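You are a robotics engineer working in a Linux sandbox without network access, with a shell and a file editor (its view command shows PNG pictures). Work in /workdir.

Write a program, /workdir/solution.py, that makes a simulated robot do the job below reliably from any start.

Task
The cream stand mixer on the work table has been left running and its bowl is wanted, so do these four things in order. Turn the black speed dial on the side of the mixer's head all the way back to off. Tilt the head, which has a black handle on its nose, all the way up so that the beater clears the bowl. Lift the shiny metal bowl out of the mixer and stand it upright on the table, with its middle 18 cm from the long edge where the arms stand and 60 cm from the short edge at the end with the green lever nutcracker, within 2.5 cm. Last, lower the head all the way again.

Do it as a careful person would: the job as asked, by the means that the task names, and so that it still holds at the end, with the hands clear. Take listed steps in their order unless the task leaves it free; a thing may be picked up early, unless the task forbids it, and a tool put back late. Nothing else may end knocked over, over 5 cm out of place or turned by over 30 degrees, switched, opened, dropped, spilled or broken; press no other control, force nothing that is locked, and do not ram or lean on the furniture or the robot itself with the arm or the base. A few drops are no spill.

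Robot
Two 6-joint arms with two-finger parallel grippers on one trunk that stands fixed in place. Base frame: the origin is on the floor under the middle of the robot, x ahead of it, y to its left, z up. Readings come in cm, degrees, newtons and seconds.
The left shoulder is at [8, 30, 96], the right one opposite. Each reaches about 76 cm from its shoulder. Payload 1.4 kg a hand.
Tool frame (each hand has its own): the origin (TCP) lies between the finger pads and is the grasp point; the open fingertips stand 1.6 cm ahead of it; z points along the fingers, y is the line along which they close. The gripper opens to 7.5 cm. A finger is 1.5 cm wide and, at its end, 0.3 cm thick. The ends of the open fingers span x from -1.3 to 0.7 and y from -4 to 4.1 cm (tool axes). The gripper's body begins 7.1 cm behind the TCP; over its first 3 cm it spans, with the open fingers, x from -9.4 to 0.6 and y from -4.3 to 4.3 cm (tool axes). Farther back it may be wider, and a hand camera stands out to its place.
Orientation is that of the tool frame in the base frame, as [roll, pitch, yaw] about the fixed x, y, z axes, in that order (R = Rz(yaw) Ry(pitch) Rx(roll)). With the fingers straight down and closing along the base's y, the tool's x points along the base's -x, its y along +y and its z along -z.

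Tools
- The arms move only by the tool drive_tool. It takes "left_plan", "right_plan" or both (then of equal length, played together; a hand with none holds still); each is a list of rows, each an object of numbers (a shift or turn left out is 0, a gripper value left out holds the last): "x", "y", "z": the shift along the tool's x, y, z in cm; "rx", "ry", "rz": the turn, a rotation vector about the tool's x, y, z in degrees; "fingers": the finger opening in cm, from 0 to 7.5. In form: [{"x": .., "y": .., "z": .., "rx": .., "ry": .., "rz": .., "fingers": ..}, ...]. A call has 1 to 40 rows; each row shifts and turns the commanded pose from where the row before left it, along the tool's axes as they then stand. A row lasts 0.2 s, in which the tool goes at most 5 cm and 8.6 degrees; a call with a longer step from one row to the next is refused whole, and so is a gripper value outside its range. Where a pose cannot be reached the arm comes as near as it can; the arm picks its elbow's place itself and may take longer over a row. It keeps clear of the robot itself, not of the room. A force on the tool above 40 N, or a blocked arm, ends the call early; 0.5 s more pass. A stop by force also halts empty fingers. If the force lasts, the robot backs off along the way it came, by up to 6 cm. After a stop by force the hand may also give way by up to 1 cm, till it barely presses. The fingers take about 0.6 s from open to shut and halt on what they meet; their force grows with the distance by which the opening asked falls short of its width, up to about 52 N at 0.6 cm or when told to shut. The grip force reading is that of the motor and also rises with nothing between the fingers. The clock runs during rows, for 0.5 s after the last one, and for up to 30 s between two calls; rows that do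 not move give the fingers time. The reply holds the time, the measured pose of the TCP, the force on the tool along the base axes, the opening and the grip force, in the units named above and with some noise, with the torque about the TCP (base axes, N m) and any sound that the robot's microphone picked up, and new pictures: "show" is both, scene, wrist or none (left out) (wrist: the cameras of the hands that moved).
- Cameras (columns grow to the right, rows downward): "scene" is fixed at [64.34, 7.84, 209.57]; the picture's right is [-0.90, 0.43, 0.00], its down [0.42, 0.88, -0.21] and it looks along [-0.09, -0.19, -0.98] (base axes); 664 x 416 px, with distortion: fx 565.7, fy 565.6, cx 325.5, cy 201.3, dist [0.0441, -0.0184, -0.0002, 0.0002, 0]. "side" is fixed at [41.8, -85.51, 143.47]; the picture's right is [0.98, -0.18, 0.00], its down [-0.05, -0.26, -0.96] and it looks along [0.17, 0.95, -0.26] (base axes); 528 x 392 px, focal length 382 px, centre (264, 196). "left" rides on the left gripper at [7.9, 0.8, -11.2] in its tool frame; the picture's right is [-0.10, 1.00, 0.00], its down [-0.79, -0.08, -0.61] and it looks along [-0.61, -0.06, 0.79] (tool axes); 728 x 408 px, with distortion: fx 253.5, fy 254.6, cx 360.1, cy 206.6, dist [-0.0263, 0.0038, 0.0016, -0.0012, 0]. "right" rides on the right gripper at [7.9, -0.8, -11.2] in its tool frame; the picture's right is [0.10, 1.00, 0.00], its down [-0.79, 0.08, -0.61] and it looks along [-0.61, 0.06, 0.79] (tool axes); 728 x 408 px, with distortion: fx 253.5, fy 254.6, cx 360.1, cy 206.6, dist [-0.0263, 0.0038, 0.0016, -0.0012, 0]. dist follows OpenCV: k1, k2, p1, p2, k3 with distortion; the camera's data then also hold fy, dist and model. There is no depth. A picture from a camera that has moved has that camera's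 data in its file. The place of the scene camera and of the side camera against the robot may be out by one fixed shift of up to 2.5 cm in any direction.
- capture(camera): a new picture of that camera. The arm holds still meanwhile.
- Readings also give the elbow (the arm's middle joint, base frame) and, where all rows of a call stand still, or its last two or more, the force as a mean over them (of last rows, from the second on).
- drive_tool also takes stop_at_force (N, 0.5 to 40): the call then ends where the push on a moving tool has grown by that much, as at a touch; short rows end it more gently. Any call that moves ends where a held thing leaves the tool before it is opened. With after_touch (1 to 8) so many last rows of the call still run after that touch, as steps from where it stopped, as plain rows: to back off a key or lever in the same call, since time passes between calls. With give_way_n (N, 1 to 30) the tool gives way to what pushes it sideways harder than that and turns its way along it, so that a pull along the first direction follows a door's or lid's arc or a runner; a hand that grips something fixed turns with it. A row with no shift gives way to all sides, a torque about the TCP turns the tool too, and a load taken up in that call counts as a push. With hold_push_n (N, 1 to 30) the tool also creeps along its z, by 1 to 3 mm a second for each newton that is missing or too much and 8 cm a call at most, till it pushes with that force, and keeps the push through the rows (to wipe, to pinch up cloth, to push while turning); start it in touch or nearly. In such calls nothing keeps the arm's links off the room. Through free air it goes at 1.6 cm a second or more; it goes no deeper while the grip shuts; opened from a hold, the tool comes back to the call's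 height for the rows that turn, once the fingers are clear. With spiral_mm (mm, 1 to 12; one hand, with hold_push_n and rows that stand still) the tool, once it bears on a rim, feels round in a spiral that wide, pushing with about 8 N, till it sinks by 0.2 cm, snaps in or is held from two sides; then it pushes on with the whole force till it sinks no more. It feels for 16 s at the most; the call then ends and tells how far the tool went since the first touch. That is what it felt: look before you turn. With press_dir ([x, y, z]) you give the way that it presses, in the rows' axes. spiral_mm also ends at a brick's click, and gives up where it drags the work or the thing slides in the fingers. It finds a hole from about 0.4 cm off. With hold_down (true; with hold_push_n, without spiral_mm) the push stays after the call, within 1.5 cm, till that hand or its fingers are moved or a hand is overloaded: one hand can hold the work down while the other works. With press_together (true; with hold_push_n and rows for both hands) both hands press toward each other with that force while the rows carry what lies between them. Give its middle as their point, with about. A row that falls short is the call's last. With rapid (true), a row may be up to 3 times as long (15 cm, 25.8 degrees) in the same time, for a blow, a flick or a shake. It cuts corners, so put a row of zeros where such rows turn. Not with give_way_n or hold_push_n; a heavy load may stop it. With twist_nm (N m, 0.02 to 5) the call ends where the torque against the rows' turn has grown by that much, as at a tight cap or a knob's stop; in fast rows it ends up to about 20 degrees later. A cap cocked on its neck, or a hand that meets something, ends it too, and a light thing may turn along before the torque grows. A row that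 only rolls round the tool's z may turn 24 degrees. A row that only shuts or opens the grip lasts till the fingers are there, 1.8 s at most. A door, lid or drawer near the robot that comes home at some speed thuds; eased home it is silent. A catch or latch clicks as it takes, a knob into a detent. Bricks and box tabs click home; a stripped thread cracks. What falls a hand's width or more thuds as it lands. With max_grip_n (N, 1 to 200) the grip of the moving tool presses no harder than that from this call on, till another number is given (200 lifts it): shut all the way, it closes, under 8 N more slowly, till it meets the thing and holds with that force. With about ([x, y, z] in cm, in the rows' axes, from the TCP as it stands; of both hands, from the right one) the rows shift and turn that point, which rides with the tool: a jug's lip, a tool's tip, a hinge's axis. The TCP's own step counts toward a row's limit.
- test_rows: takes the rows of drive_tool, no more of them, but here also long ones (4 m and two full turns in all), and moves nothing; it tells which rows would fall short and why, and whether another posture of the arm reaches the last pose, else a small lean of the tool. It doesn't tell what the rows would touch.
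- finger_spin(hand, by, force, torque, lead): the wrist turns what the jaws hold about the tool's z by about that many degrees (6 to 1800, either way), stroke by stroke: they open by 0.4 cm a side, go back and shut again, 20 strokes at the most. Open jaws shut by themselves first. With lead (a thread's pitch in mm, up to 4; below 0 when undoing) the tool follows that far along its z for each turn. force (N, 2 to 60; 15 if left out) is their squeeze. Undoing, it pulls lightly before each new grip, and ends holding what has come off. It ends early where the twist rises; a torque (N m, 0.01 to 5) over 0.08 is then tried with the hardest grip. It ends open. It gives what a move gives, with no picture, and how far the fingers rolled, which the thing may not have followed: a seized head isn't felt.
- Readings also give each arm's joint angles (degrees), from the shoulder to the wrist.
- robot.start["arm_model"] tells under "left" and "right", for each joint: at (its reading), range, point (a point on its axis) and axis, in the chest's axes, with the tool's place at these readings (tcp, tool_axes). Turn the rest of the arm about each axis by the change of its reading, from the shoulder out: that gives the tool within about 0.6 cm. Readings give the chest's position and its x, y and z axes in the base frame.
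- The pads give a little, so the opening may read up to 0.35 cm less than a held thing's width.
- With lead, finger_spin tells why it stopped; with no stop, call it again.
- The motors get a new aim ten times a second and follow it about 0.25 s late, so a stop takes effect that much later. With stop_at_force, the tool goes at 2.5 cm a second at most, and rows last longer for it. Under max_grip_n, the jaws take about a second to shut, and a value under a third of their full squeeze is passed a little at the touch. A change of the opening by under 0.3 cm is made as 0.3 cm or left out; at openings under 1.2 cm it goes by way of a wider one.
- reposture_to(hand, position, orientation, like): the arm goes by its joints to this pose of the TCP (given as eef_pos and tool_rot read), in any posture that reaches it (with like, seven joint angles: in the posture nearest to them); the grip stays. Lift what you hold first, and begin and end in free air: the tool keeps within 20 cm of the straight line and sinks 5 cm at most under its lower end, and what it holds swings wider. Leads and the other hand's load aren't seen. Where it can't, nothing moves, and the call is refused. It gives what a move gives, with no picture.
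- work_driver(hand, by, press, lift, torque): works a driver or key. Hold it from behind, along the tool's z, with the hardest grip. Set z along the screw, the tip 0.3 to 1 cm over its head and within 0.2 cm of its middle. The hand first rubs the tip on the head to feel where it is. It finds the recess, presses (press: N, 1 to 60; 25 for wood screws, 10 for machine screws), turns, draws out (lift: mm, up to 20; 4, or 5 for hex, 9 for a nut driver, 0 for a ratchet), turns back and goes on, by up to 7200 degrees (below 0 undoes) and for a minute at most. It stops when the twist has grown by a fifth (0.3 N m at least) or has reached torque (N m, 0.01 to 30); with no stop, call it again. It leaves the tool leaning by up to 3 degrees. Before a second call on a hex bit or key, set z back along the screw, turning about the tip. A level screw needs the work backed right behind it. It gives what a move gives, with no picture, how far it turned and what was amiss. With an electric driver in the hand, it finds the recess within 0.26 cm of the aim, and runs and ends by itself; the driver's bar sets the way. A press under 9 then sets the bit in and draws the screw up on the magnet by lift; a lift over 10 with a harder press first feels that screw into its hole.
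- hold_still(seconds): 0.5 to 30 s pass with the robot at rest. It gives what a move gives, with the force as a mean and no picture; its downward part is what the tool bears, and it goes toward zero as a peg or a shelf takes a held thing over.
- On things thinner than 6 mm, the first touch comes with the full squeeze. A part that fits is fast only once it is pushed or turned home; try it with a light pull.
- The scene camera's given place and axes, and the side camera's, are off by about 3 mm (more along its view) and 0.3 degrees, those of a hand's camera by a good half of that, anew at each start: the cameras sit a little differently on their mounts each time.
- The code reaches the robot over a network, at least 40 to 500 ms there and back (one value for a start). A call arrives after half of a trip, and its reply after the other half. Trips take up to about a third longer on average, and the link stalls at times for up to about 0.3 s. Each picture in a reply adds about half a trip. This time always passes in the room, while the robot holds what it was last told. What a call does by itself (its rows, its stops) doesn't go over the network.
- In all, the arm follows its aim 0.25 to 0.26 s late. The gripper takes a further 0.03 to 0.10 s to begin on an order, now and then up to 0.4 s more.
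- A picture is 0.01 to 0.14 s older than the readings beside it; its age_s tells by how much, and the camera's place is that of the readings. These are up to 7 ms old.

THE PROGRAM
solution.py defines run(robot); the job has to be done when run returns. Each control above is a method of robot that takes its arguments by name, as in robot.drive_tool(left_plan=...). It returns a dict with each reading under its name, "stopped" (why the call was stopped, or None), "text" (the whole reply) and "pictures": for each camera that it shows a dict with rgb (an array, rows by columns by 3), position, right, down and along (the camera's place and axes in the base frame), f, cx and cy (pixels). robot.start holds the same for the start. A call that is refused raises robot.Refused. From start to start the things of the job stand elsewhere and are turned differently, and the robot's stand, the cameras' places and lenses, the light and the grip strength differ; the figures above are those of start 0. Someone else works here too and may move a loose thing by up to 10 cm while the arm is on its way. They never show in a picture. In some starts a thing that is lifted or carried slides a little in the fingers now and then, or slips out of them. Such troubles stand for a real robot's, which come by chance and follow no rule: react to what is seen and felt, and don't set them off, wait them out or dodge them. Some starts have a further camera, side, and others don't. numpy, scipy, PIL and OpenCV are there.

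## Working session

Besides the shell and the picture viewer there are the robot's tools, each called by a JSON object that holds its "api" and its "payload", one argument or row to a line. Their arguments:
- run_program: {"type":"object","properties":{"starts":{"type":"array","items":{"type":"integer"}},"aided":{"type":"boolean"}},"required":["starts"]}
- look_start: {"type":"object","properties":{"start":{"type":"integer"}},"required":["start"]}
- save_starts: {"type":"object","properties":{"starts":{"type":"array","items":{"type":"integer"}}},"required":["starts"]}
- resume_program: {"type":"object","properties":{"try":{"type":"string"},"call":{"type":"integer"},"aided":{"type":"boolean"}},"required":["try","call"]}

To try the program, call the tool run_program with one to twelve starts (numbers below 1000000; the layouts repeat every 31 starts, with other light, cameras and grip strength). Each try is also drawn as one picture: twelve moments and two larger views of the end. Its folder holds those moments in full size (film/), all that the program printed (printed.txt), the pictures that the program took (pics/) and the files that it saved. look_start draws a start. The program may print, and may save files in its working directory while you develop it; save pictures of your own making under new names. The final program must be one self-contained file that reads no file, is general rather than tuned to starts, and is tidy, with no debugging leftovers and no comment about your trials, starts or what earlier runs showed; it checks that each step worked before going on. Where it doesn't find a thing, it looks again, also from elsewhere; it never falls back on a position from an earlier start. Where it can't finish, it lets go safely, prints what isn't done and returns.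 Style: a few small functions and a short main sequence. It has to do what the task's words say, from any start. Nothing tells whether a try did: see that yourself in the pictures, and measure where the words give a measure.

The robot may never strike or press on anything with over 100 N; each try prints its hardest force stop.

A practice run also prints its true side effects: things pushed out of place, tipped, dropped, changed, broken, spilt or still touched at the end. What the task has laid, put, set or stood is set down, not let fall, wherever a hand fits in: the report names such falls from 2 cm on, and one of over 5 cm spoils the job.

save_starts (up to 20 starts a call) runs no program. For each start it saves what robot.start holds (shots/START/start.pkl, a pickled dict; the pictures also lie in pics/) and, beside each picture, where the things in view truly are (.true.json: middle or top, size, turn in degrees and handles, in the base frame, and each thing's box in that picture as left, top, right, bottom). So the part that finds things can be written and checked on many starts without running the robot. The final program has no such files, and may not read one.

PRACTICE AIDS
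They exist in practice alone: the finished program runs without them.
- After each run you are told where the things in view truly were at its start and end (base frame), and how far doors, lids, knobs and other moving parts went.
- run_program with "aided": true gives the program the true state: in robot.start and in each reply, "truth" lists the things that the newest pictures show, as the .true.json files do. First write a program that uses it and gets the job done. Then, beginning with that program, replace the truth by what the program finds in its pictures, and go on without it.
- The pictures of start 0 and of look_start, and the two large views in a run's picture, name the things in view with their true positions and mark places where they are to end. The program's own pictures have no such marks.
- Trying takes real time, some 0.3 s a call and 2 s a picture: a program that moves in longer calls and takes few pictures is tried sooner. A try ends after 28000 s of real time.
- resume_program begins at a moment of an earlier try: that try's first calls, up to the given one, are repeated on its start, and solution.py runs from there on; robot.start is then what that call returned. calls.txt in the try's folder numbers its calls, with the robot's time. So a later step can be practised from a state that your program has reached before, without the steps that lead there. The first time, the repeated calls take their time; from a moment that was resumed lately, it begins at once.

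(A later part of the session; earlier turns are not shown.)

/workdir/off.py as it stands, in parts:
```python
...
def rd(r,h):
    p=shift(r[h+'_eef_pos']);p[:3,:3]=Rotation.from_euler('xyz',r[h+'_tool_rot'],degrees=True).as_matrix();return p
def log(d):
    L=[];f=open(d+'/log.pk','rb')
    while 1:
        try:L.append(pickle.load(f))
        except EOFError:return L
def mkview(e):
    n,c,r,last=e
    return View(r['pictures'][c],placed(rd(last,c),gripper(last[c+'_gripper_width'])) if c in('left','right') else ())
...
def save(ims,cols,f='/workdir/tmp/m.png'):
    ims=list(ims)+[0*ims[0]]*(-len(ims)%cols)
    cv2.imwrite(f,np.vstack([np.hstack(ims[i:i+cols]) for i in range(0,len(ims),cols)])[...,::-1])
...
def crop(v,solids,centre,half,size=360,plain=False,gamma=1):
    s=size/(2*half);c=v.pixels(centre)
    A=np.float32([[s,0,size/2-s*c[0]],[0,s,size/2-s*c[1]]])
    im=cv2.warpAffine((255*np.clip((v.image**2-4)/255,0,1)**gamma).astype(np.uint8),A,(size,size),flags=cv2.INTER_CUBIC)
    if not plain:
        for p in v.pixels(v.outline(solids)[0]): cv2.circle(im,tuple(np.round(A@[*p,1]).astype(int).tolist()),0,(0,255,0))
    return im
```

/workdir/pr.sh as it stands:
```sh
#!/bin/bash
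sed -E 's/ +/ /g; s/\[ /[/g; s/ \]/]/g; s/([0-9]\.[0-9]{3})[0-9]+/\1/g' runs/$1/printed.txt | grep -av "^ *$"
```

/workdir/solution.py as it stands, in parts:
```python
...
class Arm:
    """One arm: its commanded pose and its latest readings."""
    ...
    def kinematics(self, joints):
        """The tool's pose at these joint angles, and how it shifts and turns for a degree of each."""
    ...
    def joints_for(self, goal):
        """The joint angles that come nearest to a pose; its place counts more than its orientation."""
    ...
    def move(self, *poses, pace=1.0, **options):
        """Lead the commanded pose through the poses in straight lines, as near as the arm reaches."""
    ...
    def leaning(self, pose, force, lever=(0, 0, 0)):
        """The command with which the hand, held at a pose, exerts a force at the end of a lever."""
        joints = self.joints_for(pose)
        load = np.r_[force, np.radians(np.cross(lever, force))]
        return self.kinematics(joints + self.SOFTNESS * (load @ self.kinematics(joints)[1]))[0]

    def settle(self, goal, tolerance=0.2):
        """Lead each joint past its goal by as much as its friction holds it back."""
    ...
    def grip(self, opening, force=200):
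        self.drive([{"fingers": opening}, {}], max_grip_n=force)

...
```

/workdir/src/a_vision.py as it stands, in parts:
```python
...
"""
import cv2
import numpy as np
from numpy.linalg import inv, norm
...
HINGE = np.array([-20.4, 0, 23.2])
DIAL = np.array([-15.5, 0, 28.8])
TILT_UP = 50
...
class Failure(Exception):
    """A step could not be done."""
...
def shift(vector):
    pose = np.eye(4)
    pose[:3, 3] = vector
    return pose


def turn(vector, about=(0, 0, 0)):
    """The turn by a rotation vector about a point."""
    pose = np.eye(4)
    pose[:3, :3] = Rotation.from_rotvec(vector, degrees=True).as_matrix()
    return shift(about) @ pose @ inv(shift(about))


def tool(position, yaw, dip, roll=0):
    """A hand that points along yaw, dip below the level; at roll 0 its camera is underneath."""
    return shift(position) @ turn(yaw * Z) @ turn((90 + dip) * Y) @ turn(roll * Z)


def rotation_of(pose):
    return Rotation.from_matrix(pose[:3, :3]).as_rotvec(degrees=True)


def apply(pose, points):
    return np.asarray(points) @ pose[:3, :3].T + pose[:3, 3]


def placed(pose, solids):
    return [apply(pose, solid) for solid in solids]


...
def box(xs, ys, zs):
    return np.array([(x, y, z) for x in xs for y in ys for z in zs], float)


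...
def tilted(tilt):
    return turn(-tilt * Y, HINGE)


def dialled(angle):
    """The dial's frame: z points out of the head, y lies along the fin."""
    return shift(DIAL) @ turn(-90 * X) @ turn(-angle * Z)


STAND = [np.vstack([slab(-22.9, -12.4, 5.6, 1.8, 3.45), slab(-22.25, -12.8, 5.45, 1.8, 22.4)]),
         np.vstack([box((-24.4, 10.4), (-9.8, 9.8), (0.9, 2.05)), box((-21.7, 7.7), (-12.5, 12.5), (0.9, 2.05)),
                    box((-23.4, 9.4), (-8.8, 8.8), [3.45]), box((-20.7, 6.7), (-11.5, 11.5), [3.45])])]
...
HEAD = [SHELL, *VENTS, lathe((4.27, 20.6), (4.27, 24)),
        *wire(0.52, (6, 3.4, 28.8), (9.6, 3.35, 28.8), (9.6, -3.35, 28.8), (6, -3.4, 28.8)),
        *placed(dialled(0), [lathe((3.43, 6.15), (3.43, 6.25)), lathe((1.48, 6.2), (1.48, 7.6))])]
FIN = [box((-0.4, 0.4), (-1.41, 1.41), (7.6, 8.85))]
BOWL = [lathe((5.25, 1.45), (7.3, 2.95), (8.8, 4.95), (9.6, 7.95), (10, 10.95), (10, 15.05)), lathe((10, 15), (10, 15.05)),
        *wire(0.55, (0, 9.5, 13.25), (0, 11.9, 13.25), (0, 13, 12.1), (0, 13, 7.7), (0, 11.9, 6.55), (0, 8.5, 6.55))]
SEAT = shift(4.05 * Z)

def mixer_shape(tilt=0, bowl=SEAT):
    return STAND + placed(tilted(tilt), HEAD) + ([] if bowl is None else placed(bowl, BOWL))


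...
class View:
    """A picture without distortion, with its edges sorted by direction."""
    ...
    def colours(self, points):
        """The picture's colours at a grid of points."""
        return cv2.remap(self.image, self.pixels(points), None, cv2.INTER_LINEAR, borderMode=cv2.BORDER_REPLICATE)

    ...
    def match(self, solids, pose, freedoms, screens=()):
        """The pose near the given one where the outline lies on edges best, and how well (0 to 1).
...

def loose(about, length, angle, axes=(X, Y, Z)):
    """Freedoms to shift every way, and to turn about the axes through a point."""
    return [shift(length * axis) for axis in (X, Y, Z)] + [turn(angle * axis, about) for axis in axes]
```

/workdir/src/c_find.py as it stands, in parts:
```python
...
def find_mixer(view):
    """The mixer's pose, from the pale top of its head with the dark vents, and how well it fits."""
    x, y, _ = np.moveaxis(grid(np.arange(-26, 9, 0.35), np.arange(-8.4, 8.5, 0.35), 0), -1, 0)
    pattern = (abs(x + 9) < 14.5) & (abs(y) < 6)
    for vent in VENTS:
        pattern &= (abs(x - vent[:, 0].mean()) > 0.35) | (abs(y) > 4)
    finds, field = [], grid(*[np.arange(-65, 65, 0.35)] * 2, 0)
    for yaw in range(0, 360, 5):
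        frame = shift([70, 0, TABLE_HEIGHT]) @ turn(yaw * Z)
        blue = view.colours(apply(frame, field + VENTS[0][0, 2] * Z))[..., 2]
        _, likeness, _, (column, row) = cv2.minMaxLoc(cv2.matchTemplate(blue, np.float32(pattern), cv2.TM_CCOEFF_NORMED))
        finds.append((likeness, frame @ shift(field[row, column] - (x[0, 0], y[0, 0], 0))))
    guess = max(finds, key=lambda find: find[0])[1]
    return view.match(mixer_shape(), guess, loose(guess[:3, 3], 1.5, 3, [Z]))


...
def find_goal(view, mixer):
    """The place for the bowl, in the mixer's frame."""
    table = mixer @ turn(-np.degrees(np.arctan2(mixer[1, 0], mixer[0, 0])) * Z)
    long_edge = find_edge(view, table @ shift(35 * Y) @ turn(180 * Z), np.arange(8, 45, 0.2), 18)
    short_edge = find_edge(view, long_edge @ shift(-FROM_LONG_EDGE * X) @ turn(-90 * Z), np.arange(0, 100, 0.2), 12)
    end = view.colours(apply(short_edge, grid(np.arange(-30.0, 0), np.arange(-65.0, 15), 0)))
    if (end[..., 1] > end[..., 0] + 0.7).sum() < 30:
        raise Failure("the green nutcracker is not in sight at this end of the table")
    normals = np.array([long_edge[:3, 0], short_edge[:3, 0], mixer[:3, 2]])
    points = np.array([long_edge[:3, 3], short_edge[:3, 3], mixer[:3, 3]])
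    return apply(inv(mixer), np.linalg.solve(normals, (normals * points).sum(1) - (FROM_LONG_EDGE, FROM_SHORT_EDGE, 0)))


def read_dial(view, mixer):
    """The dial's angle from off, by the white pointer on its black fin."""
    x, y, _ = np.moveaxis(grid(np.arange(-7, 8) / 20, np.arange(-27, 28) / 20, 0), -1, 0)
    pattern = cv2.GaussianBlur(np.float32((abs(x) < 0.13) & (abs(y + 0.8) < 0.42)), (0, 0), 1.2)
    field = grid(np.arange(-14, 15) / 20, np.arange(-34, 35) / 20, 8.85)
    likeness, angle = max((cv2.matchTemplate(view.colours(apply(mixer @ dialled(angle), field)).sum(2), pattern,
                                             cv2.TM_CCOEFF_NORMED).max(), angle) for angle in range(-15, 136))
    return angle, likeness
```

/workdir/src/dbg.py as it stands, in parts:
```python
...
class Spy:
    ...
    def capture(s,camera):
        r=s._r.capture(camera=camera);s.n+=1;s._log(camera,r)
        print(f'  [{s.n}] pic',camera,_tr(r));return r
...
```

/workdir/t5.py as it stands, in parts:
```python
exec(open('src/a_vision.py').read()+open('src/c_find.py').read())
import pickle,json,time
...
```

View /workdir/tmp/m.png

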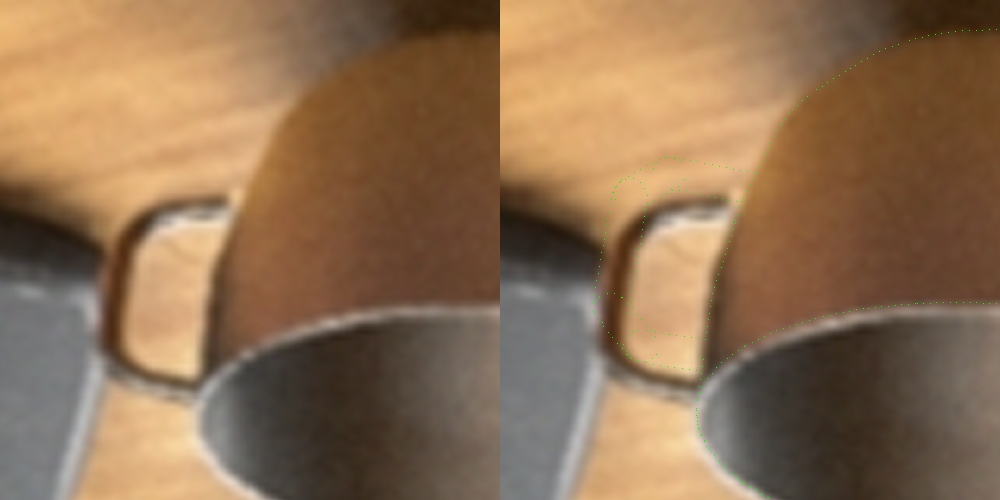

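```bash
cd /workdir && python3 - <<'E'
s=open('src/a_vision.py').read()
s=s.replace('FIN = [box((-0.4, 0.4), (-1.41, 1.41), (7.6, 8.85))]\n','')
s=s.replace('''def loose(about, length, angle, axes=(X, Y, Z)):
    """Freedoms to shift every way, and to turn about the axes through a point."""
    return [shift(length * axis) for axis in (X, Y, Z)] + [turn(angle * axis, about) for axis in axes]
''','''def loose(frame, lengths, angles):
    """Freedoms to shift along a frame's three axes and to turn about them; a size of 0 leaves one out."""
    motions = [make(vector) for make, sizes in ((shift, lengths), (turn, angles))
               for vector in np.eye(3) * sizes if vector.any()]
    return [frame @ motion @ inv(frame) for motion in motions]
''')
s=s.replace('''def apply(pose, points):''','''def yaw_of(pose):
    return np.degrees(np.arctan2(pose[1, 0], pose[0, 0]))


def apply(pose, points):''')
open('src/a_vision.py','w').write(s)
s=open('src/c_find.py').read()
s=s.replace("loose(guess[:3, 3], 1.5, 3, [Z])","loose(guess, 1.5, 3 * Z)").replace("np.degrees(np.arctan2(mixer[1, 0], mixer[0, 0]))","yaw_of(mixer)")
open('src/c_find.py','w').write(s)
E
cat > src/d_job.py <<'E'


# ---------------------------------------------------------------- the job

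DIAL_GRIP = tool(DIAL + 8.1 * Y, -90, 0, -30) @ shift(0.3 * X)
HEAD_GRIP = tool([9.5, 3.2, 28.8], -90, -15, -90)
BOWL_GRIP = tool([0, 12.2, 11.3], -90, 25)
LOOKOUTS = [tool([31, 44, 112], -7, 61), tool([28, 36, 110], -14, 60), tool([33, 50, 110], -20, 60)]
OPEN = 5.5
GOOD_FIT = 0.17
BOWL_WEIGHT = 7
ATTEMPTS = 4


def require(condition, trouble):
    if not condition:
        raise Failure(trouble)


class Job:
    """The right arm works while the left one holds its camera still on the mixer and the table.

    No two cameras agree on where things are, so the mixer's pose is kept for each of them,
    and all else is kept in the mixer's frame.
    """

    def __init__(self, robot):
        self.robot, self.arm, self.watcher = robot, Arm(robot, "right"), Arm(robot, "left")
        self.lookouts = cycle(LOOKOUTS)
        self.mixer = self.watched = self.overseen = self.goal = None
        self.tilt, self.bowl, self.close = 0, SEAT, False

    def overview(self):
        return View(self.robot.capture(camera="scene")["pictures"]["scene"])

    def follow_mixer(self):
        """Allow for the mixer having been moved on the table."""
        view, shape = self.overview(), mixer_shape(self.tilt)
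        overseen, fit = best_of(view.match(shape, self.overseen, loose(self.overseen, doubt * (X + Y), 2 * doubt * Z),
                                           placed(self.overseen @ self.bowl, BOWL)) for doubt in (1, 6))
        if fit > GOOD_FIT:
            motion = inv(self.overseen) @ overseen
            self.mixer, self.watched, self.overseen = self.mixer @ motion, self.watched @ motion, overseen
            self.goal = apply(inv(motion), self.goal)
            if self.bowl[2, 3] < 2:
                self.bowl = inv(motion) @ self.bowl

    def sight(self, doubt):
        """Take the mixer's pose anew from the working hand's camera."""
        for widening in (1, 2, 3):
            view = self.arm.view()
            mixer, fit = view.match(mixer_shape(self.tilt) + placed(self.bowl, BOWL), self.mixer,
                                    loose(view.pose, widening * doubt, 2 * widening * doubt))
            if fit > GOOD_FIT:
                self.mixer = mixer
                return view
        raise Failure("the mixer is not where it was expected")

    def watch_tilt(self, guess):
        hinge = self.watched @ shift(HINGE)
        head, fit = self.watcher.view().match(HEAD, self.watched @ tilted(guess), loose(hinge, 0.2, 20 * Y))
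        self.tilt = -rotation_of(inv(self.watched) @ head)[1]
        return self.tilt

    def watch_bowl(self, guess, freedoms):
        frame = self.watched
        bowl, fit = self.watcher.view().match(BOWL, frame @ guess, [frame @ motion @ inv(frame) for motion in freedoms])
        return inv(frame) @ bowl, fit

    def take_hold(self, grip, force, width):
        """Close in on a grip, looking again at each stop, and shut the fingers on it."""
        arm = self.arm
        arm.move(self.mixer @ grip @ shift(-11 * Z))
        self.sight(1.2)
        self.close = True
        arm.move(self.mixer @ grip @ shift(-5 * Z), pace=0.6)
        self.sight(0.6)
        arm.settle(self.mixer @ grip @ shift(-3.5 * Z), 0.5)
        arm.settle(self.mixer @ grip, 0.5)
        self.sight(0.4)
        arm.settle(self.mixer @ grip, 0.25)
        arm.grip(0, force)
        require(abs(arm.opening - width) < 0.6, "the fingers missed their hold")

    def let_go(self):
        """Relax, open and draw the hand back."""
        arm, close, self.close = self.arm, self.close, False
        if close:
            arm.move(arm.pose, pace=0.5)
            arm.grip(OPEN)
            arm.move(arm.command @ shift(-10 * Z), pace=0.7)


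def survey(job):
    """Find the mixer, and the bowl's place from the table's edges."""
    job.watcher.grip(0)
    job.watcher.move(next(job.lookouts))
    job.arm.grip(OPEN)
    job.arm.move(tool([36, -38, 97], 0, 60))
    view = job.watcher.view()
    job.overseen, fit = find_mixer(job.overview())
    require(fit > GOOD_FIT, "the mixer is not in sight")
    job.watched, fit = best_of(view.match(mixer_shape(0) + placed(SEAT, BOWL), job.overseen, loose(view.pose, 1.5, 3))
                               for _ in range(3))
    require(fit > GOOD_FIT, "the left hand's camera does not see the mixer")
    job.mixer, job.goal = job.overseen, find_goal(view, job.watched)


def dial_angle(job):
    """Read the dial, from a second side if the first one does not show its pointer."""
    for distance, roll in ((16, -60), (14, -30), (18, -90)):
        job.arm.move(job.mixer @ tool(DIAL + distance * Y, -90, 0, roll))
        view = job.sight(1.2)
        angle, likeness = read_dial(view, job.mixer)
        if likeness > 0.62:
            return angle
    raise Failure("the dial's pointer cannot be made out")


def switch_off(job):
    job.follow_mixer()
    job.arm.move(job.mixer @ DIAL_GRIP @ shift(-13 * Z))
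    job.sight(1.5)
    angle = dial_angle(job)
    if angle > 6:
        job.take_hold(DIAL_GRIP, 20, 3)
        stroke = np.linspace(0, min(angle + 14, 80), 4)[1:]
        job.arm.move(*[job.mixer @ turn(part * Y, DIAL) @ DIAL_GRIP for part in stroke], pace=0.6)
        job.let_go()
        require(dial_angle(job) <= 6, "the dial is not at off")


def swing_head(job, goal):
    """Lead the held head round its hinge step by step, pushing harder where it sticks, until it is at its stop."""
    arm, way, force = job.arm, np.sign(goal - job.tilt), 4
    tilt, step = job.tilt, 6
    for _ in range(30):
        before = apply(inv(job.mixer), arm.pose[:3, 3])
        aim = tilted(tilt + way * step) @ HEAD_GRIP
        aim[:3, 3] = apply(tilted(way * step), before)
        push = job.mixer[:3, :3] @ np.cross(aim[:3, 3] - HINGE, way * Y)
        arm.move(arm.leaning(job.mixer @ aim, force * push / norm(push)), pace=0.5)
        require(arm.opening > 0.5, "the head's handle slipped from the fingers")
        a, b = ((place - HINGE) * (1, 0, 1) for place in (before, apply(inv(job.mixer), arm.pose[:3, 3])))
        advance = np.degrees(np.arctan2(np.cross(b, a) @ Y * way, a @ b))
        tilt += way * advance
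        if advance < 2 and way * (goal - tilt) < 12 and way * (goal - job.watch_tilt(tilt)) < 1:
            return
        force += 0.55 * (step - advance)
        require(force < 32, "the head does not give way")
    raise Failure("the head does not come to its stop")


def tilt_head(job, goal):
    job.follow_mixer()
    tilt = np.clip(job.watch_tilt(job.tilt), 0, TILT_UP)
    job.tilt = min((0, TILT_UP), key=lambda stop: abs(stop - tilt)) if not 2 < tilt < TILT_UP - 2 else tilt
    job.arm.move(job.mixer @ tool([3, 21, 29 + job.tilt / 5], -100, 0, -90 + job.tilt))
    job.sight(1.2)
    job.take_hold(tilted(job.tilt) @ HEAD_GRIP, 30, 1.4)
    swing_head(job, goal)
    job.let_go()
    require(abs(np.clip(job.watch_tilt(goal), 0, TILT_UP) - goal) < 1.5, "the head is not at its stop")
    job.tilt = goal


def carry(job, hold, place):
    """Bring the held bowl level to a place, by the way that is left as the left hand's camera sees it."""
    arm = job.arm
    felt = inv(job.mixer) @ arm.pose @ hold
    motion = shift(place) @ turn((job.heading - yaw_of(felt) + yaw_of(job.bowl)) * Z) @ inv(job.bowl)
    now, then = (arm.joints_for(arm.leaning(pose, BOWL_WEIGHT * Z, pose[:3, :3] @ hold[:3, 3]))
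                 for pose in (arm.pose, job.mixer @ motion @ inv(job.mixer) @ arm.pose))
    arm.move(arm.kinematics(arm.joints_for(arm.command) + then - now)[0], pace=0.4)
    watch_held(job, hold)


def watch_held(job, hold):
    require(job.arm.opening > 0.4, "the bowl slipped from the fingers")
    felt = inv(job.mixer) @ job.arm.pose @ hold
    guess = job.bowl @ inv(job.felt) @ felt
    job.felt = felt
    bowl, fit = job.watch_bowl(guess, loose(guess @ shift(BOWL_GRIP[:3, 3]), 0.7, (5, 2, 2)))
    job.bowl = bowl if fit > 0.14 else guess


def move_bowl(job):
    arm = job.arm
    job.follow_mixer()
    arm.move(job.mixer @ tool([0, 24, 32], -90, 5, -30), job.mixer @ job.bowl @ BOWL_GRIP @ shift(-14 * Z))
    job.take_hold(job.bowl @ BOWL_GRIP, 200, 1.1)
    hold = inv(arm.pose) @ job.mixer @ job.bowl
    job.felt, job.heading = job.bowl, yaw_of(job.bowl)
    raised = job.bowl[:3, 3] + 2.8 * Z
    arm.move(arm.leaning(shift(2.8 * Z) @ arm.pose @ turn(-4 * Y), BOWL_WEIGHT * Z, arm.pose[:3, :3] @ hold[:3, 3]), pace=0.3)
    watch_held(job, hold)
    place = job.goal - 0.8 * Y
    way = place / norm(place)
    for stop in (raised, 11 * way + 2 * (X + Y) + raised[2] * Z, min(23, norm(place)) * way + 5.5 * Z, place + 2.2 * Z):
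        carry(job, hold, stop)
    for _ in range(3):
        carry(job, hold, place + 1.2 * Z)
        carry(job, hold, place - 1 * Z)
        if norm(job.bowl[:2, 3] - place[:2]) < 0.8:
            break
    job.let_go()
    guess = shift(job.bowl[:3, 3] * (X + Y)) @ turn(yaw_of(job.bowl) * Z)
    job.bowl, fit = job.watch_bowl(guess, loose(guess, 1.5 * (X + Y), 10 * Z))
    arm.move(shift(-7 * X + 6 * Z) @ arm.command)


def run(robot):
    job = Job(robot)
    steps = [("find the mixer and the bowl's place", survey),
             ("turn the dial to off", switch_off),
             ("tilt the head up", lambda job: tilt_head(job, TILT_UP)),
             ("stand the bowl on the table", move_bowl),
             ("lower the head", lambda job: tilt_head(job, 0))]
    for name, step in steps:
        print('STEP', name)
        step(job)
    job.arm.move(job.mixer @ tool([6, 26, 32], -100, 0, -90))
E
cat >> src/dbg.py <<'E'
def _wrap(ns,name,fmt):
    f=getattr(ns,name) if ns else globals()[name]
    def g(*a,**k):
        r=f(*a,**k);print(name.upper(),*fmt(r,*a));return r
    setattr(ns,name,g) if ns else globals().__setitem__(name,g)
_wrap(None,'find_goal',lambda r,*a:[r])
_wrap(None,'read_dial',lambda r,*a:r)
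_wrap(Job,'watch_tilt',lambda r,*a:[round(r,1)])
_wrap(Job,'watch_bowl',lambda r,*a:[r[0][:3,3].round(1),rotation_of(r[0]).round(1)])
_wrap(Job,'take_hold',lambda r,j,g,*a:[(inv(j.mixer@g)@j.arm.pose)[:3,3],rotation_of(inv(j.mixer@g)@j.arm.pose).round(),j.arm.opening])
E
python3 - <<'E'
s=open('/workdir/src/a_vision.py').read()
s=s.replace('''def mixer_shape(tilt=0, bowl=SEAT):
    return STAND + placed(tilted(tilt), HEAD) + ([] if bowl is None else placed(bowl, BOWL))
''','''def mixer_shape(tilt):
    return STAND + placed(tilted(tilt), HEAD)
''').replace('import cv2\n','from itertools import cycle\n\nimport cv2\n')
s+='''

def best_of(finds):
    return max(finds, key=lambda find: find[1])
'''
open('/workdir/src/a_vision.py','w').write(s)
s=open('/workdir/src/c_find.py').read()
s=s.replace("view.match(mixer_shape(), guess","view.match(mixer_shape(0) + placed(SEAT, BOWL), guess")
s=s.replace("finds.append((likeness, frame @ shift(field[row, column] - (x[0, 0], y[0, 0], 0))))","finds.append((frame @ shift(field[row, column] - (x[0, 0], y[0, 0], 0)), likeness))").replace("max(finds, key=lambda find: find[0])[1]","best_of(finds)[0]")
s=s[:s.index("    likeness, angle = max(")]+'''    return best_of((angle, cv2.matchTemplate(view.colours(apply(mixer @ dialled(angle), field)).sum(2), pattern,
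                                             cv2.TM_CCOEFF_NORMED).max()) for angle in range(-15, 136))
'''
open('/workdir/src/c_find.py','w').write(s)
E
cat > mk.sh <<'E'
#!/bin/bash
cat src/[a-z]_*.py "$@" > solution.py; python3 -c "import solution"
E
./mk.sh src/dbg.py
```

```text
(no output)
```

{"api": "run_program", "payload": {
  "starts": [5,8,21,0],
  "aided": true
}}

```text
start 5: the program ran to its end; ended at 187 s after 123 calls; force stops 0; side effects: none; picture: runs/010_start5/film.png
truly, at the start (base frame, cm): stand mixer speed dial middle [69.9, -8.5, 108.8], turned to 60.0 degrees (shut 0.0, open 120.0); stand mixer head middle [69.8, 2.0, 108.6], turned to -0.0 degrees (shut 0.0, open 50.0); mixer bowl middle [62.8, 6.4, 91.6], turned -135.0 degrees; work table top [90.0, -25.0, 80.0], turned -90.0 degrees; stand mixer beater middle [64.1, 7.6, 93.1], turned to 2952.6 degrees (shut 0.0, open 180.0); daisy head middle [82.0, 29.2, 80.7], turned 30.0 degrees; daisy head middle [80.5, 42.2, 80.7], turned -50.0 degrees; stand mixer middle [69.0, 2.7, 91.2], turned -135.0 degrees
truly, at the end (base frame, cm): stand mixer speed dial middle [69.9, -8.5, 108.8], turned to 0.0 degrees (shut 0.0, open 120.0); stand mixer head middle [69.8, 2.0, 108.6], turned to -0.0 degrees (shut 0.0, open 50.0); mixer bowl middle [63.0, 29.3, 87.5], turned -135.0 degrees; work table top [90.0, -25.0, 80.0], turned -90.0 degrees; stand mixer beater middle [64.1, 7.6, 93.1], turned to 17331.6 degrees (shut 0.0, open 180.0); stand mixer middle [69.0, 2.7, 91.2], turned -135.0 degrees
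truly, parts that move: stand mixer speed dial turns from 0 (shut) to 120 (open) degrees: 60 at the start, -0 to 60.1 on the way, 0 at the end; stand mixer head turns from 0 (shut) to 50 (open) degrees: -0 at the start, -0 to 50 on the way, -0 at the end; stand mixer beater turns from 0 (shut) to 180 (open) degrees: 2952.6 at the start, 2952.6 to 17331.6 on the way, 17331.6 at the end; typewriter Z key slides from 0 (shut) to 12 (open) mm: -0 at the start, -0 to -0 on the way, -0 at the end; typewriter A key slides from 0 (shut) to 12 (open) mm: -0 at the start, -0 to -0 on the way, -0 at the end; typewriter Q key slides from 0 (shut) to 12 (open) mm: -0 at the start, -0 to -0 on the way, -0 at the end; flower press crank turns from 0 (shut) to 1800 (open) degrees: 0 at the start, 0 to 0 on the way, 0 at the end

start 8: the program crashed; ended at 203 s after 118 calls; force stops 0; side effects: none; picture: runs/010_start8/film.png
truly, at the start (base frame, cm): stand mixer speed dial middle [74.9, -34.6, 108.8], turned to 60.0 degrees (shut 0.0, open 120.0); stand mixer head middle [74.8, -24.1, 108.6], turned to -0.0 degrees (shut 0.0, open 50.0); mixer bowl middle [67.8, -19.7, 91.6], turned -135.0 degrees; work table top [95.0, -35.0, 80.0], turned -90.0 degrees; stand mixer beater middle [69.1, -18.5, 93.1], turned to 2952.6 degrees (shut 0.0, open 180.0); stand mixer middle [74.0, -23.4, 91.2], turned -135.0 degrees
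truly, at the end (base frame, cm): stand mixer speed dial middle [74.9, -34.6, 108.8], turned to 0.0 degrees (shut 0.0, open 120.0); stand mixer head middle [74.8, -24.1, 108.6], turned to -0.0 degrees (shut 0.0, open 50.0); mixer bowl middle [69.0, 19.7, 87.5], turned -134.0 degrees; work table top [95.0, -35.0, 80.0], turned -90.0 degrees; stand mixer beater middle [69.1, -18.4, 93.1], turned to 18894.0 degrees (shut 0.0, open 180.0); stand mixer middle [74.0, -23.4, 91.2], turned -135.0 degrees; daisy head middle [87.0, 3.1, 80.7], turned 30.0 degrees
truly, parts that move: stand mixer speed dial turns from 0 (shut) to 120 (open) degrees: 60 at the start, -0 to 61 on the way, 0 at the end; stand mixer head turns from 0 (shut) to 50 (open) degrees: -0 at the start, -0 to 50 on the way, -0 at the end; stand mixer beater turns from 0 (shut) to 180 (open) degrees: 2952.6 at the start, 2952.6 to 18894 on the way, 18894 at the end; typewriter Z key slides from 0 (shut) to 12 (open) mm: -0 at the start, -0 to -0 on the way, -0 at the end; typewriter X key slides from 0 (shut) to 12 (open) mm: -0 at the start, -0 to -0 on the way, -0 at the end; typewriter A key slides from 0 (shut) to 12 (open) mm: -0 at the start, -0 to -0 on the way, -0 at the end; typewriter C key slides from 0 (shut) to 12 (open) mm: -0 at the start, -0 to -0 on the way, -0 at the end; typewriter S key slides from 0 (shut) to 12 (open) mm: -0 at the start, -0 to -0 on the way, -0 at the end




















































































































































































































































































































































































































































































































































































































































































































































































































































































































































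






































































































































































































































































































































































































































































Traceback (most recent call last):
  File "solution.py", line 647, in run
    try: _run(_S['r'])
         ~~~~^^^^^^^^^
  File "solution.py", line 597, in run
    step(job)
    ~~~~^^^^^
  File "solution.py", line 594, in <lambda>
    ("lower the head", lambda job: tilt_head(job, 0))]
                                   ~~~~~~~~~^^^^^^^^
  File "solution.py", line 537, in tilt_head
    swing_head(job, goal)
    ~~~~~~~~~~^^^^^^^^^^^
  File "solution.py", line 518, in swing_head
    arm.move(arm.leaning(job.mixer @ aim, force * push / norm(push)), pace=0.5)
    ~~~~~~~~^^^^^^^^^^^^^^^^^^^^^^^^^^^^^^^^^^^^^^^^^^^^^^^^^^^^^^^^^^^^^^^^^^^
  File "solution.py", line 298, in move
    raise Failure(f"the {self.hand} arm was stopped: {self.reply['stopped']}")
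<run_path>.Failure: the right arm was stopped: stopped in row 2 (right hand): the held thing left the tool; the commanded pose is now the measured one

start 21: the program ran to its end; ended at 177 s after 118 calls; force stops 0; side effects: mixer bowl tipped; picture: runs/010_start21/film.png
truly, at the start (base frame, cm): stand mixer speed dial middle [69.9, -37.9, 108.8], turned to 60.0 degrees (shut 0.0, open 120.0); stand mixer head middle [69.8, -27.4, 108.6], turned to -0.0 degrees (shut 0.0, open 50.0); mixer bowl middle [62.8, -23.0, 91.6], turned -135.0 degrees; work table top [90.0, -40.0, 80.0], turned -90.0 degrees; stand mixer beater middle [64.1, -21.8, 93.1], turned to 2952.6 degrees (shut 0.0, open 180.0); stand mixer middle [69.0, -26.7, 91.2], turned -135.0 degrees; daisy head middle [80.5, 12.8, 80.7], turned -50.0 degrees
truly, at the end (base frame, cm): stand mixer speed dial middle [69.9, -37.9, 108.8], turned to 0.0 degrees (shut 0.0, open 120.0); stand mixer head middle [69.8, -27.4, 108.6], turned to -0.0 degrees (shut 0.0, open 50.0); mixer bowl middle [47.7, 0.9, 86.9], turned 178.0 degrees; work table top [90.0, -40.0, 80.0], turned -90.0 degrees; stand mixer beater middle [64.0, -21.7, 93.1], turned to 16820.4 degrees (shut 0.0, open 180.0); stand mixer middle [69.0, -26.7, 91.2], turned -135.0 degrees
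truly, parts that move: stand mixer speed dial turns from 0 (shut) to 120 (open) degrees: 60 at the start, -0 to 60 on the way, 0 at the end; stand mixer head turns from 0 (shut) to 50 (open) degrees: -0 at the start, -0 to 50 on the way, -0 at the end; stand mixer beater turns from 0 (shut) to 180 (open) degrees: 2952.6 at the start, 2952.6 to 16820.4 on the way, 16820.4 at the end; typewriter Z key slides from 0 (shut) to 12 (open) mm: -0 at the start, -0 to -0 on the way, -0 at the end; typewriter X key slides from 0 (shut) to 12 (open) mm: -0 at the start, -0 to -0 on the way, -0 at the end; typewriter A key slides from 0 (shut) to 12 (open) mm: -0 at the start, -0 to -0 on the way, -0 at the end; typewriter S key slides from 0 (shut) to 12 (open) mm: -0 at the start, -0 to -0 on the way, -0 at the end; typewriter C key slides from 0 (shut) to 12 (open) mm: -0 at the start, -0 to -0 on the way, -0 at the end

start 0: the program ran to its end; ended at 195 s after 120 calls; force stops 0; side effects: none; picture: runs/010_start0/film.png
truly, at the start (base frame, cm): stand mixer speed dial middle [69.9, -28.8, 108.8], turned to 60.0 degrees (shut 0.0, open 120.0); stand mixer head middle [69.8, -18.3, 108.6], turned to -0.0 degrees (shut 0.0, open 50.0); mixer bowl middle [62.8, -13.9, 91.6], turned -135.0 degrees; work table top [90.0, -45.0, 80.0], turned -90.0 degrees; stand mixer beater middle [64.1, -12.7, 93.1], turned to 2952.6 degrees (shut 0.0, open 180.0); stand mixer middle [69.0, -17.6, 91.2], turned -135.0 degrees; daisy head middle [80.5, 21.9, 80.7], turned -50.0 degrees; daisy head middle [84.0, 28.4, 80.7], turned -90.0 degrees
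truly, at the end (base frame, cm): stand mixer speed dial middle [69.9, -28.8, 108.8], turned to 0.0 degrees (shut 0.0, open 120.0); stand mixer head middle [69.8, -18.3, 108.6], turned to -0.0 degrees (shut 0.0, open 50.0); mixer bowl middle [64.1, 9.4, 87.5], turned -136.0 degrees; work table top [90.0, -45.0, 80.0], turned -90.0 degrees; stand mixer beater middle [64.0, -12.6, 93.1], turned to 17216.4 degrees (shut 0.0, open 180.0); stand mixer middle [69.0, -17.6, 91.2], turned -135.0 degrees
truly, parts that move: stand mixer speed dial turns from 0 (shut) to 120 (open) degrees: 60 at the start, -0 to 60 on the way, 0 at the end; stand mixer head turns from 0 (shut) to 50 (open) degrees: -0 at the start, -0 to 50 on the way, -0 at the end; stand mixer beater turns from 0 (shut) to 180 (open) degrees: 2952.6 at the start, 2952.6 to 17216.4 on the way, 17216.4 at the end; typewriter Z key slides from 0 (shut) to 12 (open) mm: -0 at the start, -0 to -0 on the way, -0 at the end; typewriter A key slides from 0 (shut) to 12 (open) mm: -0 at the start, -0 to -0 on the way, -0 at the end; typewriter Q key slides from 0 (shut) to 12 (open) mm: -0 at the start, -0 to -0 on the way, -0 at the end; flower press crank turns from 0 (shut) to 1800 (open) degrees: 0 at the start, 0 to 0 on the way, 0 at the end
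```

```bash
cd /workdir; ./pr.sh 010_start21 | sed -n '/STEP stand/,/STEP lower/p' | sed -n '/TAKE_HOLD/,$p' | sed -E 's/^ match.*fit/  fit/'; ./pr.sh 010_start8 | sed -n '/STEP lower/,/Traceback/p' | sed -n '/TAKE_HOLD/,$p' | grep -v match
```

```text
TAKE_HOLD [0.19 0.06 -0.07] [-0. 0. -0.] 0.86
 [69] r 105 at [56.3 -29.5 99.6] err [-0.8 -0.1 -3.7] [0 7 -2] F [2 0 -3] w 0.96 q [-13 20 102 1 37 -28] 
 [70] pic left head 50.0; bowl [0.3 0.4 4.7] yaw 2.0 tilt 8
  fit 0.247
WATCH_BOWL [0.5 0.9 4.9] [6.3 1.3 2.1]
 [71] r 107 at [56.4 -30.3 100.1] err [-0.5 0.1 -3.9] [1 8 -2] F [9 0 -4] w 0.96 q [-15 19 108 -14 35 -18] 
 [72] pic left head 50.0; bowl [-0.4 1.1 4.9] yaw -1.0 tilt 10
  fit 0.266
WATCH_BOWL [0.1 2.1 4.9] [8.3 -1.9 0.1]
 [73] r 112 at [55.1 -20.1 102.8] err [-0. -0.6 -3.4] [-1 6 -1] F [4 -1 -4] w 0.96 q [-1 13 124 -45 49 -6] 
 [74] pic left head 50.0; bowl [4.1 -2.4 5.8] yaw -10.0 tilt 32
  fit 0.058
WATCH_BOWL [6.7 -7.9 10.4] [-14.5 5.6 -1.2]
 [75] r 116 at [58.6 -7.6 104.] err [-0.3 -0.6 -2.2] [-2 3 -1] F [-5 -2 -2] w 0.96 q [16 23 109 -41 62 -3] 
 [76] pic left head 50.0; bowl [10.8 -10.4 5.2] yaw -13.0 tilt 49
  fit 0.066
WATCH_BOWL [16. -18.6 7.2] [-8.2 -0.2 3.]
 [77] r 121 at [60.5 7.4 102.] err [-0.3 -1. -3.4] [-3 4 -1] F [-9 -8 -2] w 0.96 q [32 40 82 -27 79 -2] 
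 [78] pic left head 50.0; bowl [20.5 -20.3 2.7] yaw -13.0 tilt 58
  fit 0.065
WATCH_BOWL [25.2 -25. -0.8] [6. -0.7 1.2]
 [79] r 125 at [61.3 8.2 102.4] err [-0.4 -1. -5.7] [-5 7 -1] F [-7 -6 -5] w 0.96 q [32 42 75 -18 79 -2] 
 [80] pic left head 50.0; bowl [20.7 -20.7 2.8] yaw -13.0 tilt 62
  fit 0.07
WATCH_BOWL [24.2 -24.4 -1.5] [11. 2.7 2.2]
 [81] r 128 at [61.2 8.2 102.4] err [0. -0.5 -6.2] [-5 8 -1] F [7 3 0] w 0.96 q [32 42 78 -25 80 -2] 
 [82] pic left head 50.0; bowl [20.7 -20.9 2.8] yaw -13.0 tilt 60
  fit 0.078
WATCH_BOWL [24.3 -24.4 -1.5] [11.8 2.3 1.8]
 [83] r 130 at [61.2 8.2 102.1] err [-0. -0.1 -0.3] [0 0 0] F [4 2 3] w 0.96 q [32 42 79 -25 80 -2] 
 [84] r 132 at [61.2 8.1 102.] err [-0.1 -0.1 -0.5] [0 0 0] F [1 1 0] w 5.52 q [32 42 79 -25 80 -2] 
 [85] r 133 at [53.9 1.5 102.2] err [0. 0. -1.] [-1 1 0] F [5 4 -1] w 5.52 q [30 22 109 -34 78 -2] 
 [86] pic left head 50.0; bowl [26.6 -6.3 -0.5] yaw -44.0 tilt 44
  fit 0.059
WATCH_BOWL [27.3 -24.3 0.] [0. -0. 27.1]
 [87] r 136 at [47.1 1.5 109.1] err [0.2 0. -0.1] [0 0 0] F [4 2 0] w 5.52 q [35 4 115 -25 83 -2] 
STEP lower the head
TAKE_HOLD [-0.45 0.19 -0.23] [0. -1. -0.] 1.43
 [110] r 193 at [69.3 -22.1 127.3] err [0. -1.5 2.] [-1 -5 -2] F [8 -2 6] w 1.38 q [1 33 54 -9 55 -42] 
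 [111] r 194 at [67.5 -20.4 125.2] err [-0.1 -1.5 2.7] [0 -5 -2] F [5 -3 4] w 1.38 q [3 27 70 -21 56 -48] 
 [112] r 195 at [65.9 -18.6 122.8] err [-0.2 -1.2 3.] [0 -5 -2] F [4 -2 5] w 1.38 q [5 23 83 -30 57 -54] 
 [113] r 196 at [64.5 -17.2 120.2] err [-0.2 -1. 3.2] [0 -5 -1] F [2 -3 4] w 1.38 q [7 21 93 -39 58 -60] 
 [114] r 197 at [63.2 -16. 117.3] err [-0.3 -0.8 3.3] [0 -6 -1] F [1 -2 4] w 1.38 q [8 21 101 -48 58 -66] 
 [115] r 198 at [62.2 -14.9 114.1] err [-0.3 -0.6 3.2] [0 -5 -1] F [-2 -2 3] w 1.38 q [10 23 108 -56 58 -72] 
 [116] r 200 at [61.4 -14. 110.6] err [-0.3 -0.2 2.8] [0 -5 0] F [-6 -1 3] w 1.38 q [11 26 113 -65 57 -78] 
 [117] r 201 at [60.8 -13.6 107.8] err [-0.3 -0.3 3.1] [1 -5 0] F [3 2 6] w 1.38 q [11 32 116 -74 56 -84] heard: click
 [118] r 203 at [60.8 -13.3 102.1] err [-0. 0. 0.7] [0 -1 0] F [1 0 0] w 0.0 q [11 38 117 -79 55 -89] stopped in row 2 (right hand): the held thing left the tool; the commanded pose is now the measured one stopped in row 2 (right hand): the held thing left the tool; the commanded pose is now the measured one
Traceback (most recent call last):
```

View /workdir/runs/010_start21/film.png

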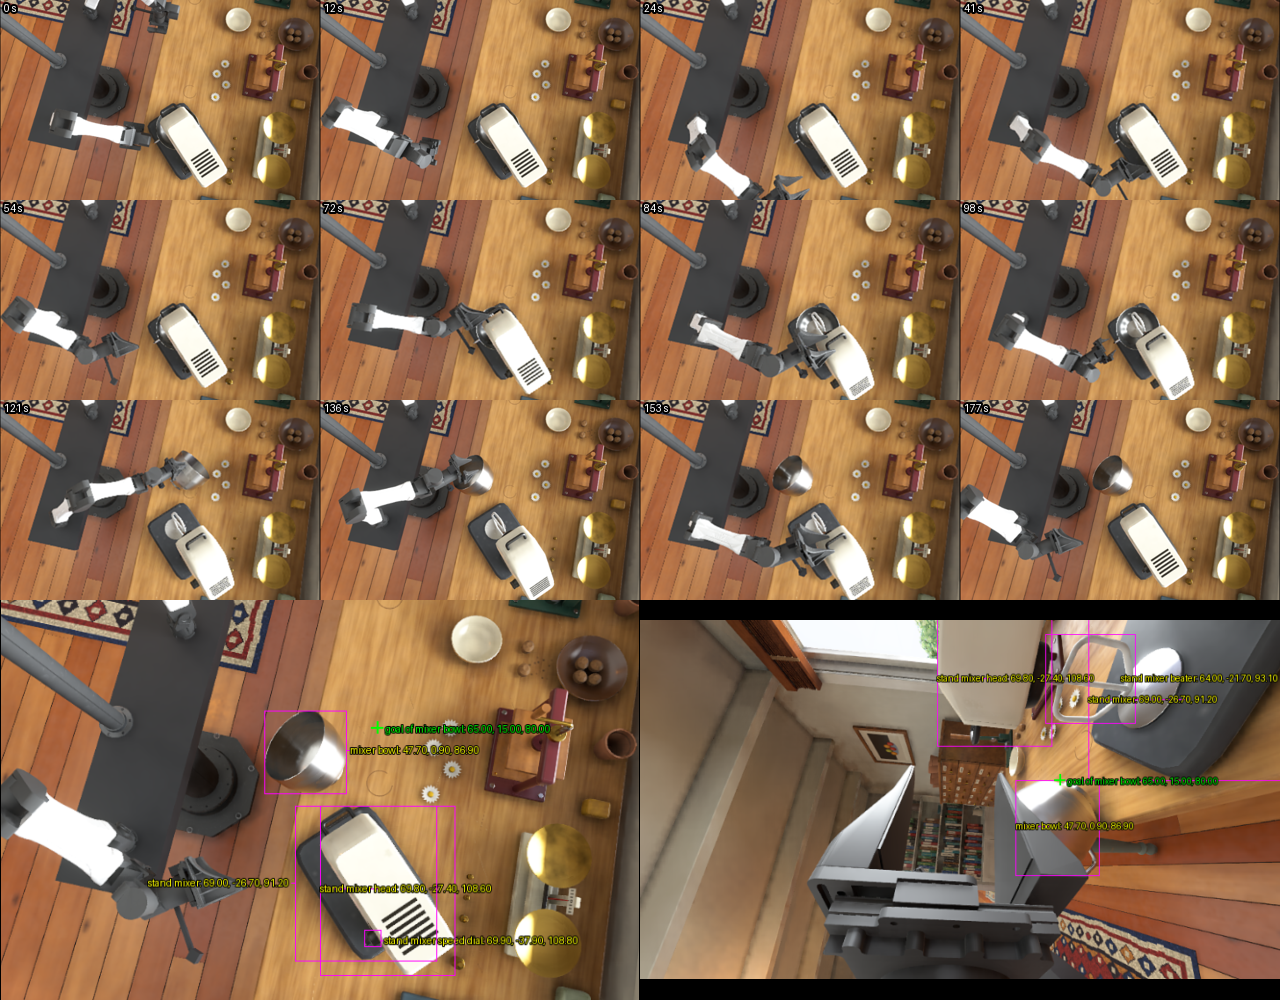

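```bash
cd /workdir && cat > t10.py <<'E'
from off import *
ims=[]
for d in sorted(glob.glob('runs/010*'))+['runs/009_start2']:
    print(d);prev=None
    for e in log(d):
        n,c,r,l=e
        if c=='right': prev=e
        if .5<l['right_gripper_width']<1.1 and n>55 and c=='left':
            T={t['name']:t for t in r['truth']};P=rd(l,'right')
            print('  ',n,l['right_gripper_width'],l['right_gripper_force'],'Fz',l['right_force'][2],'Ty',round(P[:3,1]@l['right_wrist_torque'],2),'dip',round(np.degrees(-np.arcsin(P[2,2])),1),'tilt',T['mixer bowl']['tilt'],end=';')
            if prev: ims.append(crop(mkview(prev),None,rd(prev[3],'right')[:3,3],110,330,plain=1,gamma=.6));prev=None
    print()
save(ims,5)
E
python3 t10.py | cut -c1-420
```

```text
runs/010_start0
   72 0.86 51.8 Fz -8.1 Ty 0.72 dip 22.0 tilt 2;   74 0.86 51.9 Fz -7.7 Ty 0.77 dip 21.1 tilt 2;   76 0.86 51.9 Fz -6.5 Ty 0.72 dip 19.6 tilt 0;   78 0.86 51.8 Fz -5.0 Ty 0.73 dip 18.5 tilt 2;   80 0.86 52.1 Fz -3.0 Ty 0.79 dip 20.5 tilt 1;   82 0.86 51.6 Fz -3.5 Ty 0.72 dip 21.1 tilt 1;   84 0.86 51.8 Fz -2.9 Ty 0.69 dip 19.5 tilt 1;
runs/010_start21
   70 0.96 57.1 Fz -2.9 Ty 0.22 dip 18.9 tilt 8;   72 0.96 57.2 Fz -4.1 Ty 0.35 dip 12.9 tilt 10;   74 0.96 57.1 Fz -4.0 Ty 0.28 dip 1.6 tilt 32;   76 0.96 56.9 Fz -1.9 Ty 0.07 dip 0.5 tilt 49;   78 0.96 56.5 Fz -1.7 Ty 0.13 dip 4.7 tilt 58;   80 0.96 56.5 Fz -5.2 Ty -0.07 dip 7.9 tilt 62;   82 0.96 56.8 Fz -0.5 Ty 0.29 dip 4.7 tilt 60;
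runs/010_start5
   72 0.88 55.1 Fz -10.6 Ty 0.61 dip 22.0 tilt 1;   74 0.88 54.8 Fz -10.4 Ty 0.53 dip 22.4 tilt 2;   76 0.88 55.5 Fz -8.1 Ty 0.56 dip 21.3 tilt 2;   78 0.88 55.5 Fz -8.4 Ty 0.53 dip 17.5 tilt 6;   80 0.88 55.0 Fz -8.1 Ty 0.79 dip 16.5 tilt 7;   82 0.88 55.0 Fz -9.7 Ty 0.53 dip 16.9 tilt 7;   84 0.88 55.0 Fz -6.4 Ty 0.75 dip 15.3 tilt 8;
runs/010_start8
   73 0.87 54.3 Fz -8.6 Ty 0.68 dip 22.8 tilt 2;   75 0.87 54.2 Fz -6.4 Ty 0.7 dip 21.1 tilt 1;   77 0.87 54.1 Fz -4.4 Ty 0.75 dip 20.8 tilt 0;   79 0.87 53.7 Fz -6.9 Ty 0.62 dip 20.3 tilt 1;   81 0.87 53.9 Fz -6.9 Ty 0.63 dip 20.1 tilt 1;   83 0.87 54.1 Fz -6.5 Ty 0.48 dip 21.4 tilt 1;   85 0.87 54.3 Fz -3.0 Ty 0.76 dip 20.4 tilt 0;
runs/009_start2
   71 0.86 54.1 Fz -7.1 Ty 0.22 dip 28.0 tilt 5;   73 0.86 54.9 Fz -8.2 Ty 0.64 dip 23.9 tilt 3;   75 0.86 55.0 Fz -7.7 Ty 0.73 dip 21.8 tilt 0;   77 0.86 54.9 Fz -9.0 Ty 0.57 dip 24.6 tilt 3;   79 0.86 54.5 Fz -5.7 Ty 0.67 dip 24.6 tilt 2;   81 0.86 54.5 Fz -2.9 Ty 0.81 dip 24.1 tilt 1;   83 0.86 55.6 Fz -4.2 Ty 0.88 dip 22.9 tilt 1;   86 0.86 55.1 Fz 0.5 Ty 0.13 dip 22.9 tilt 1;
```

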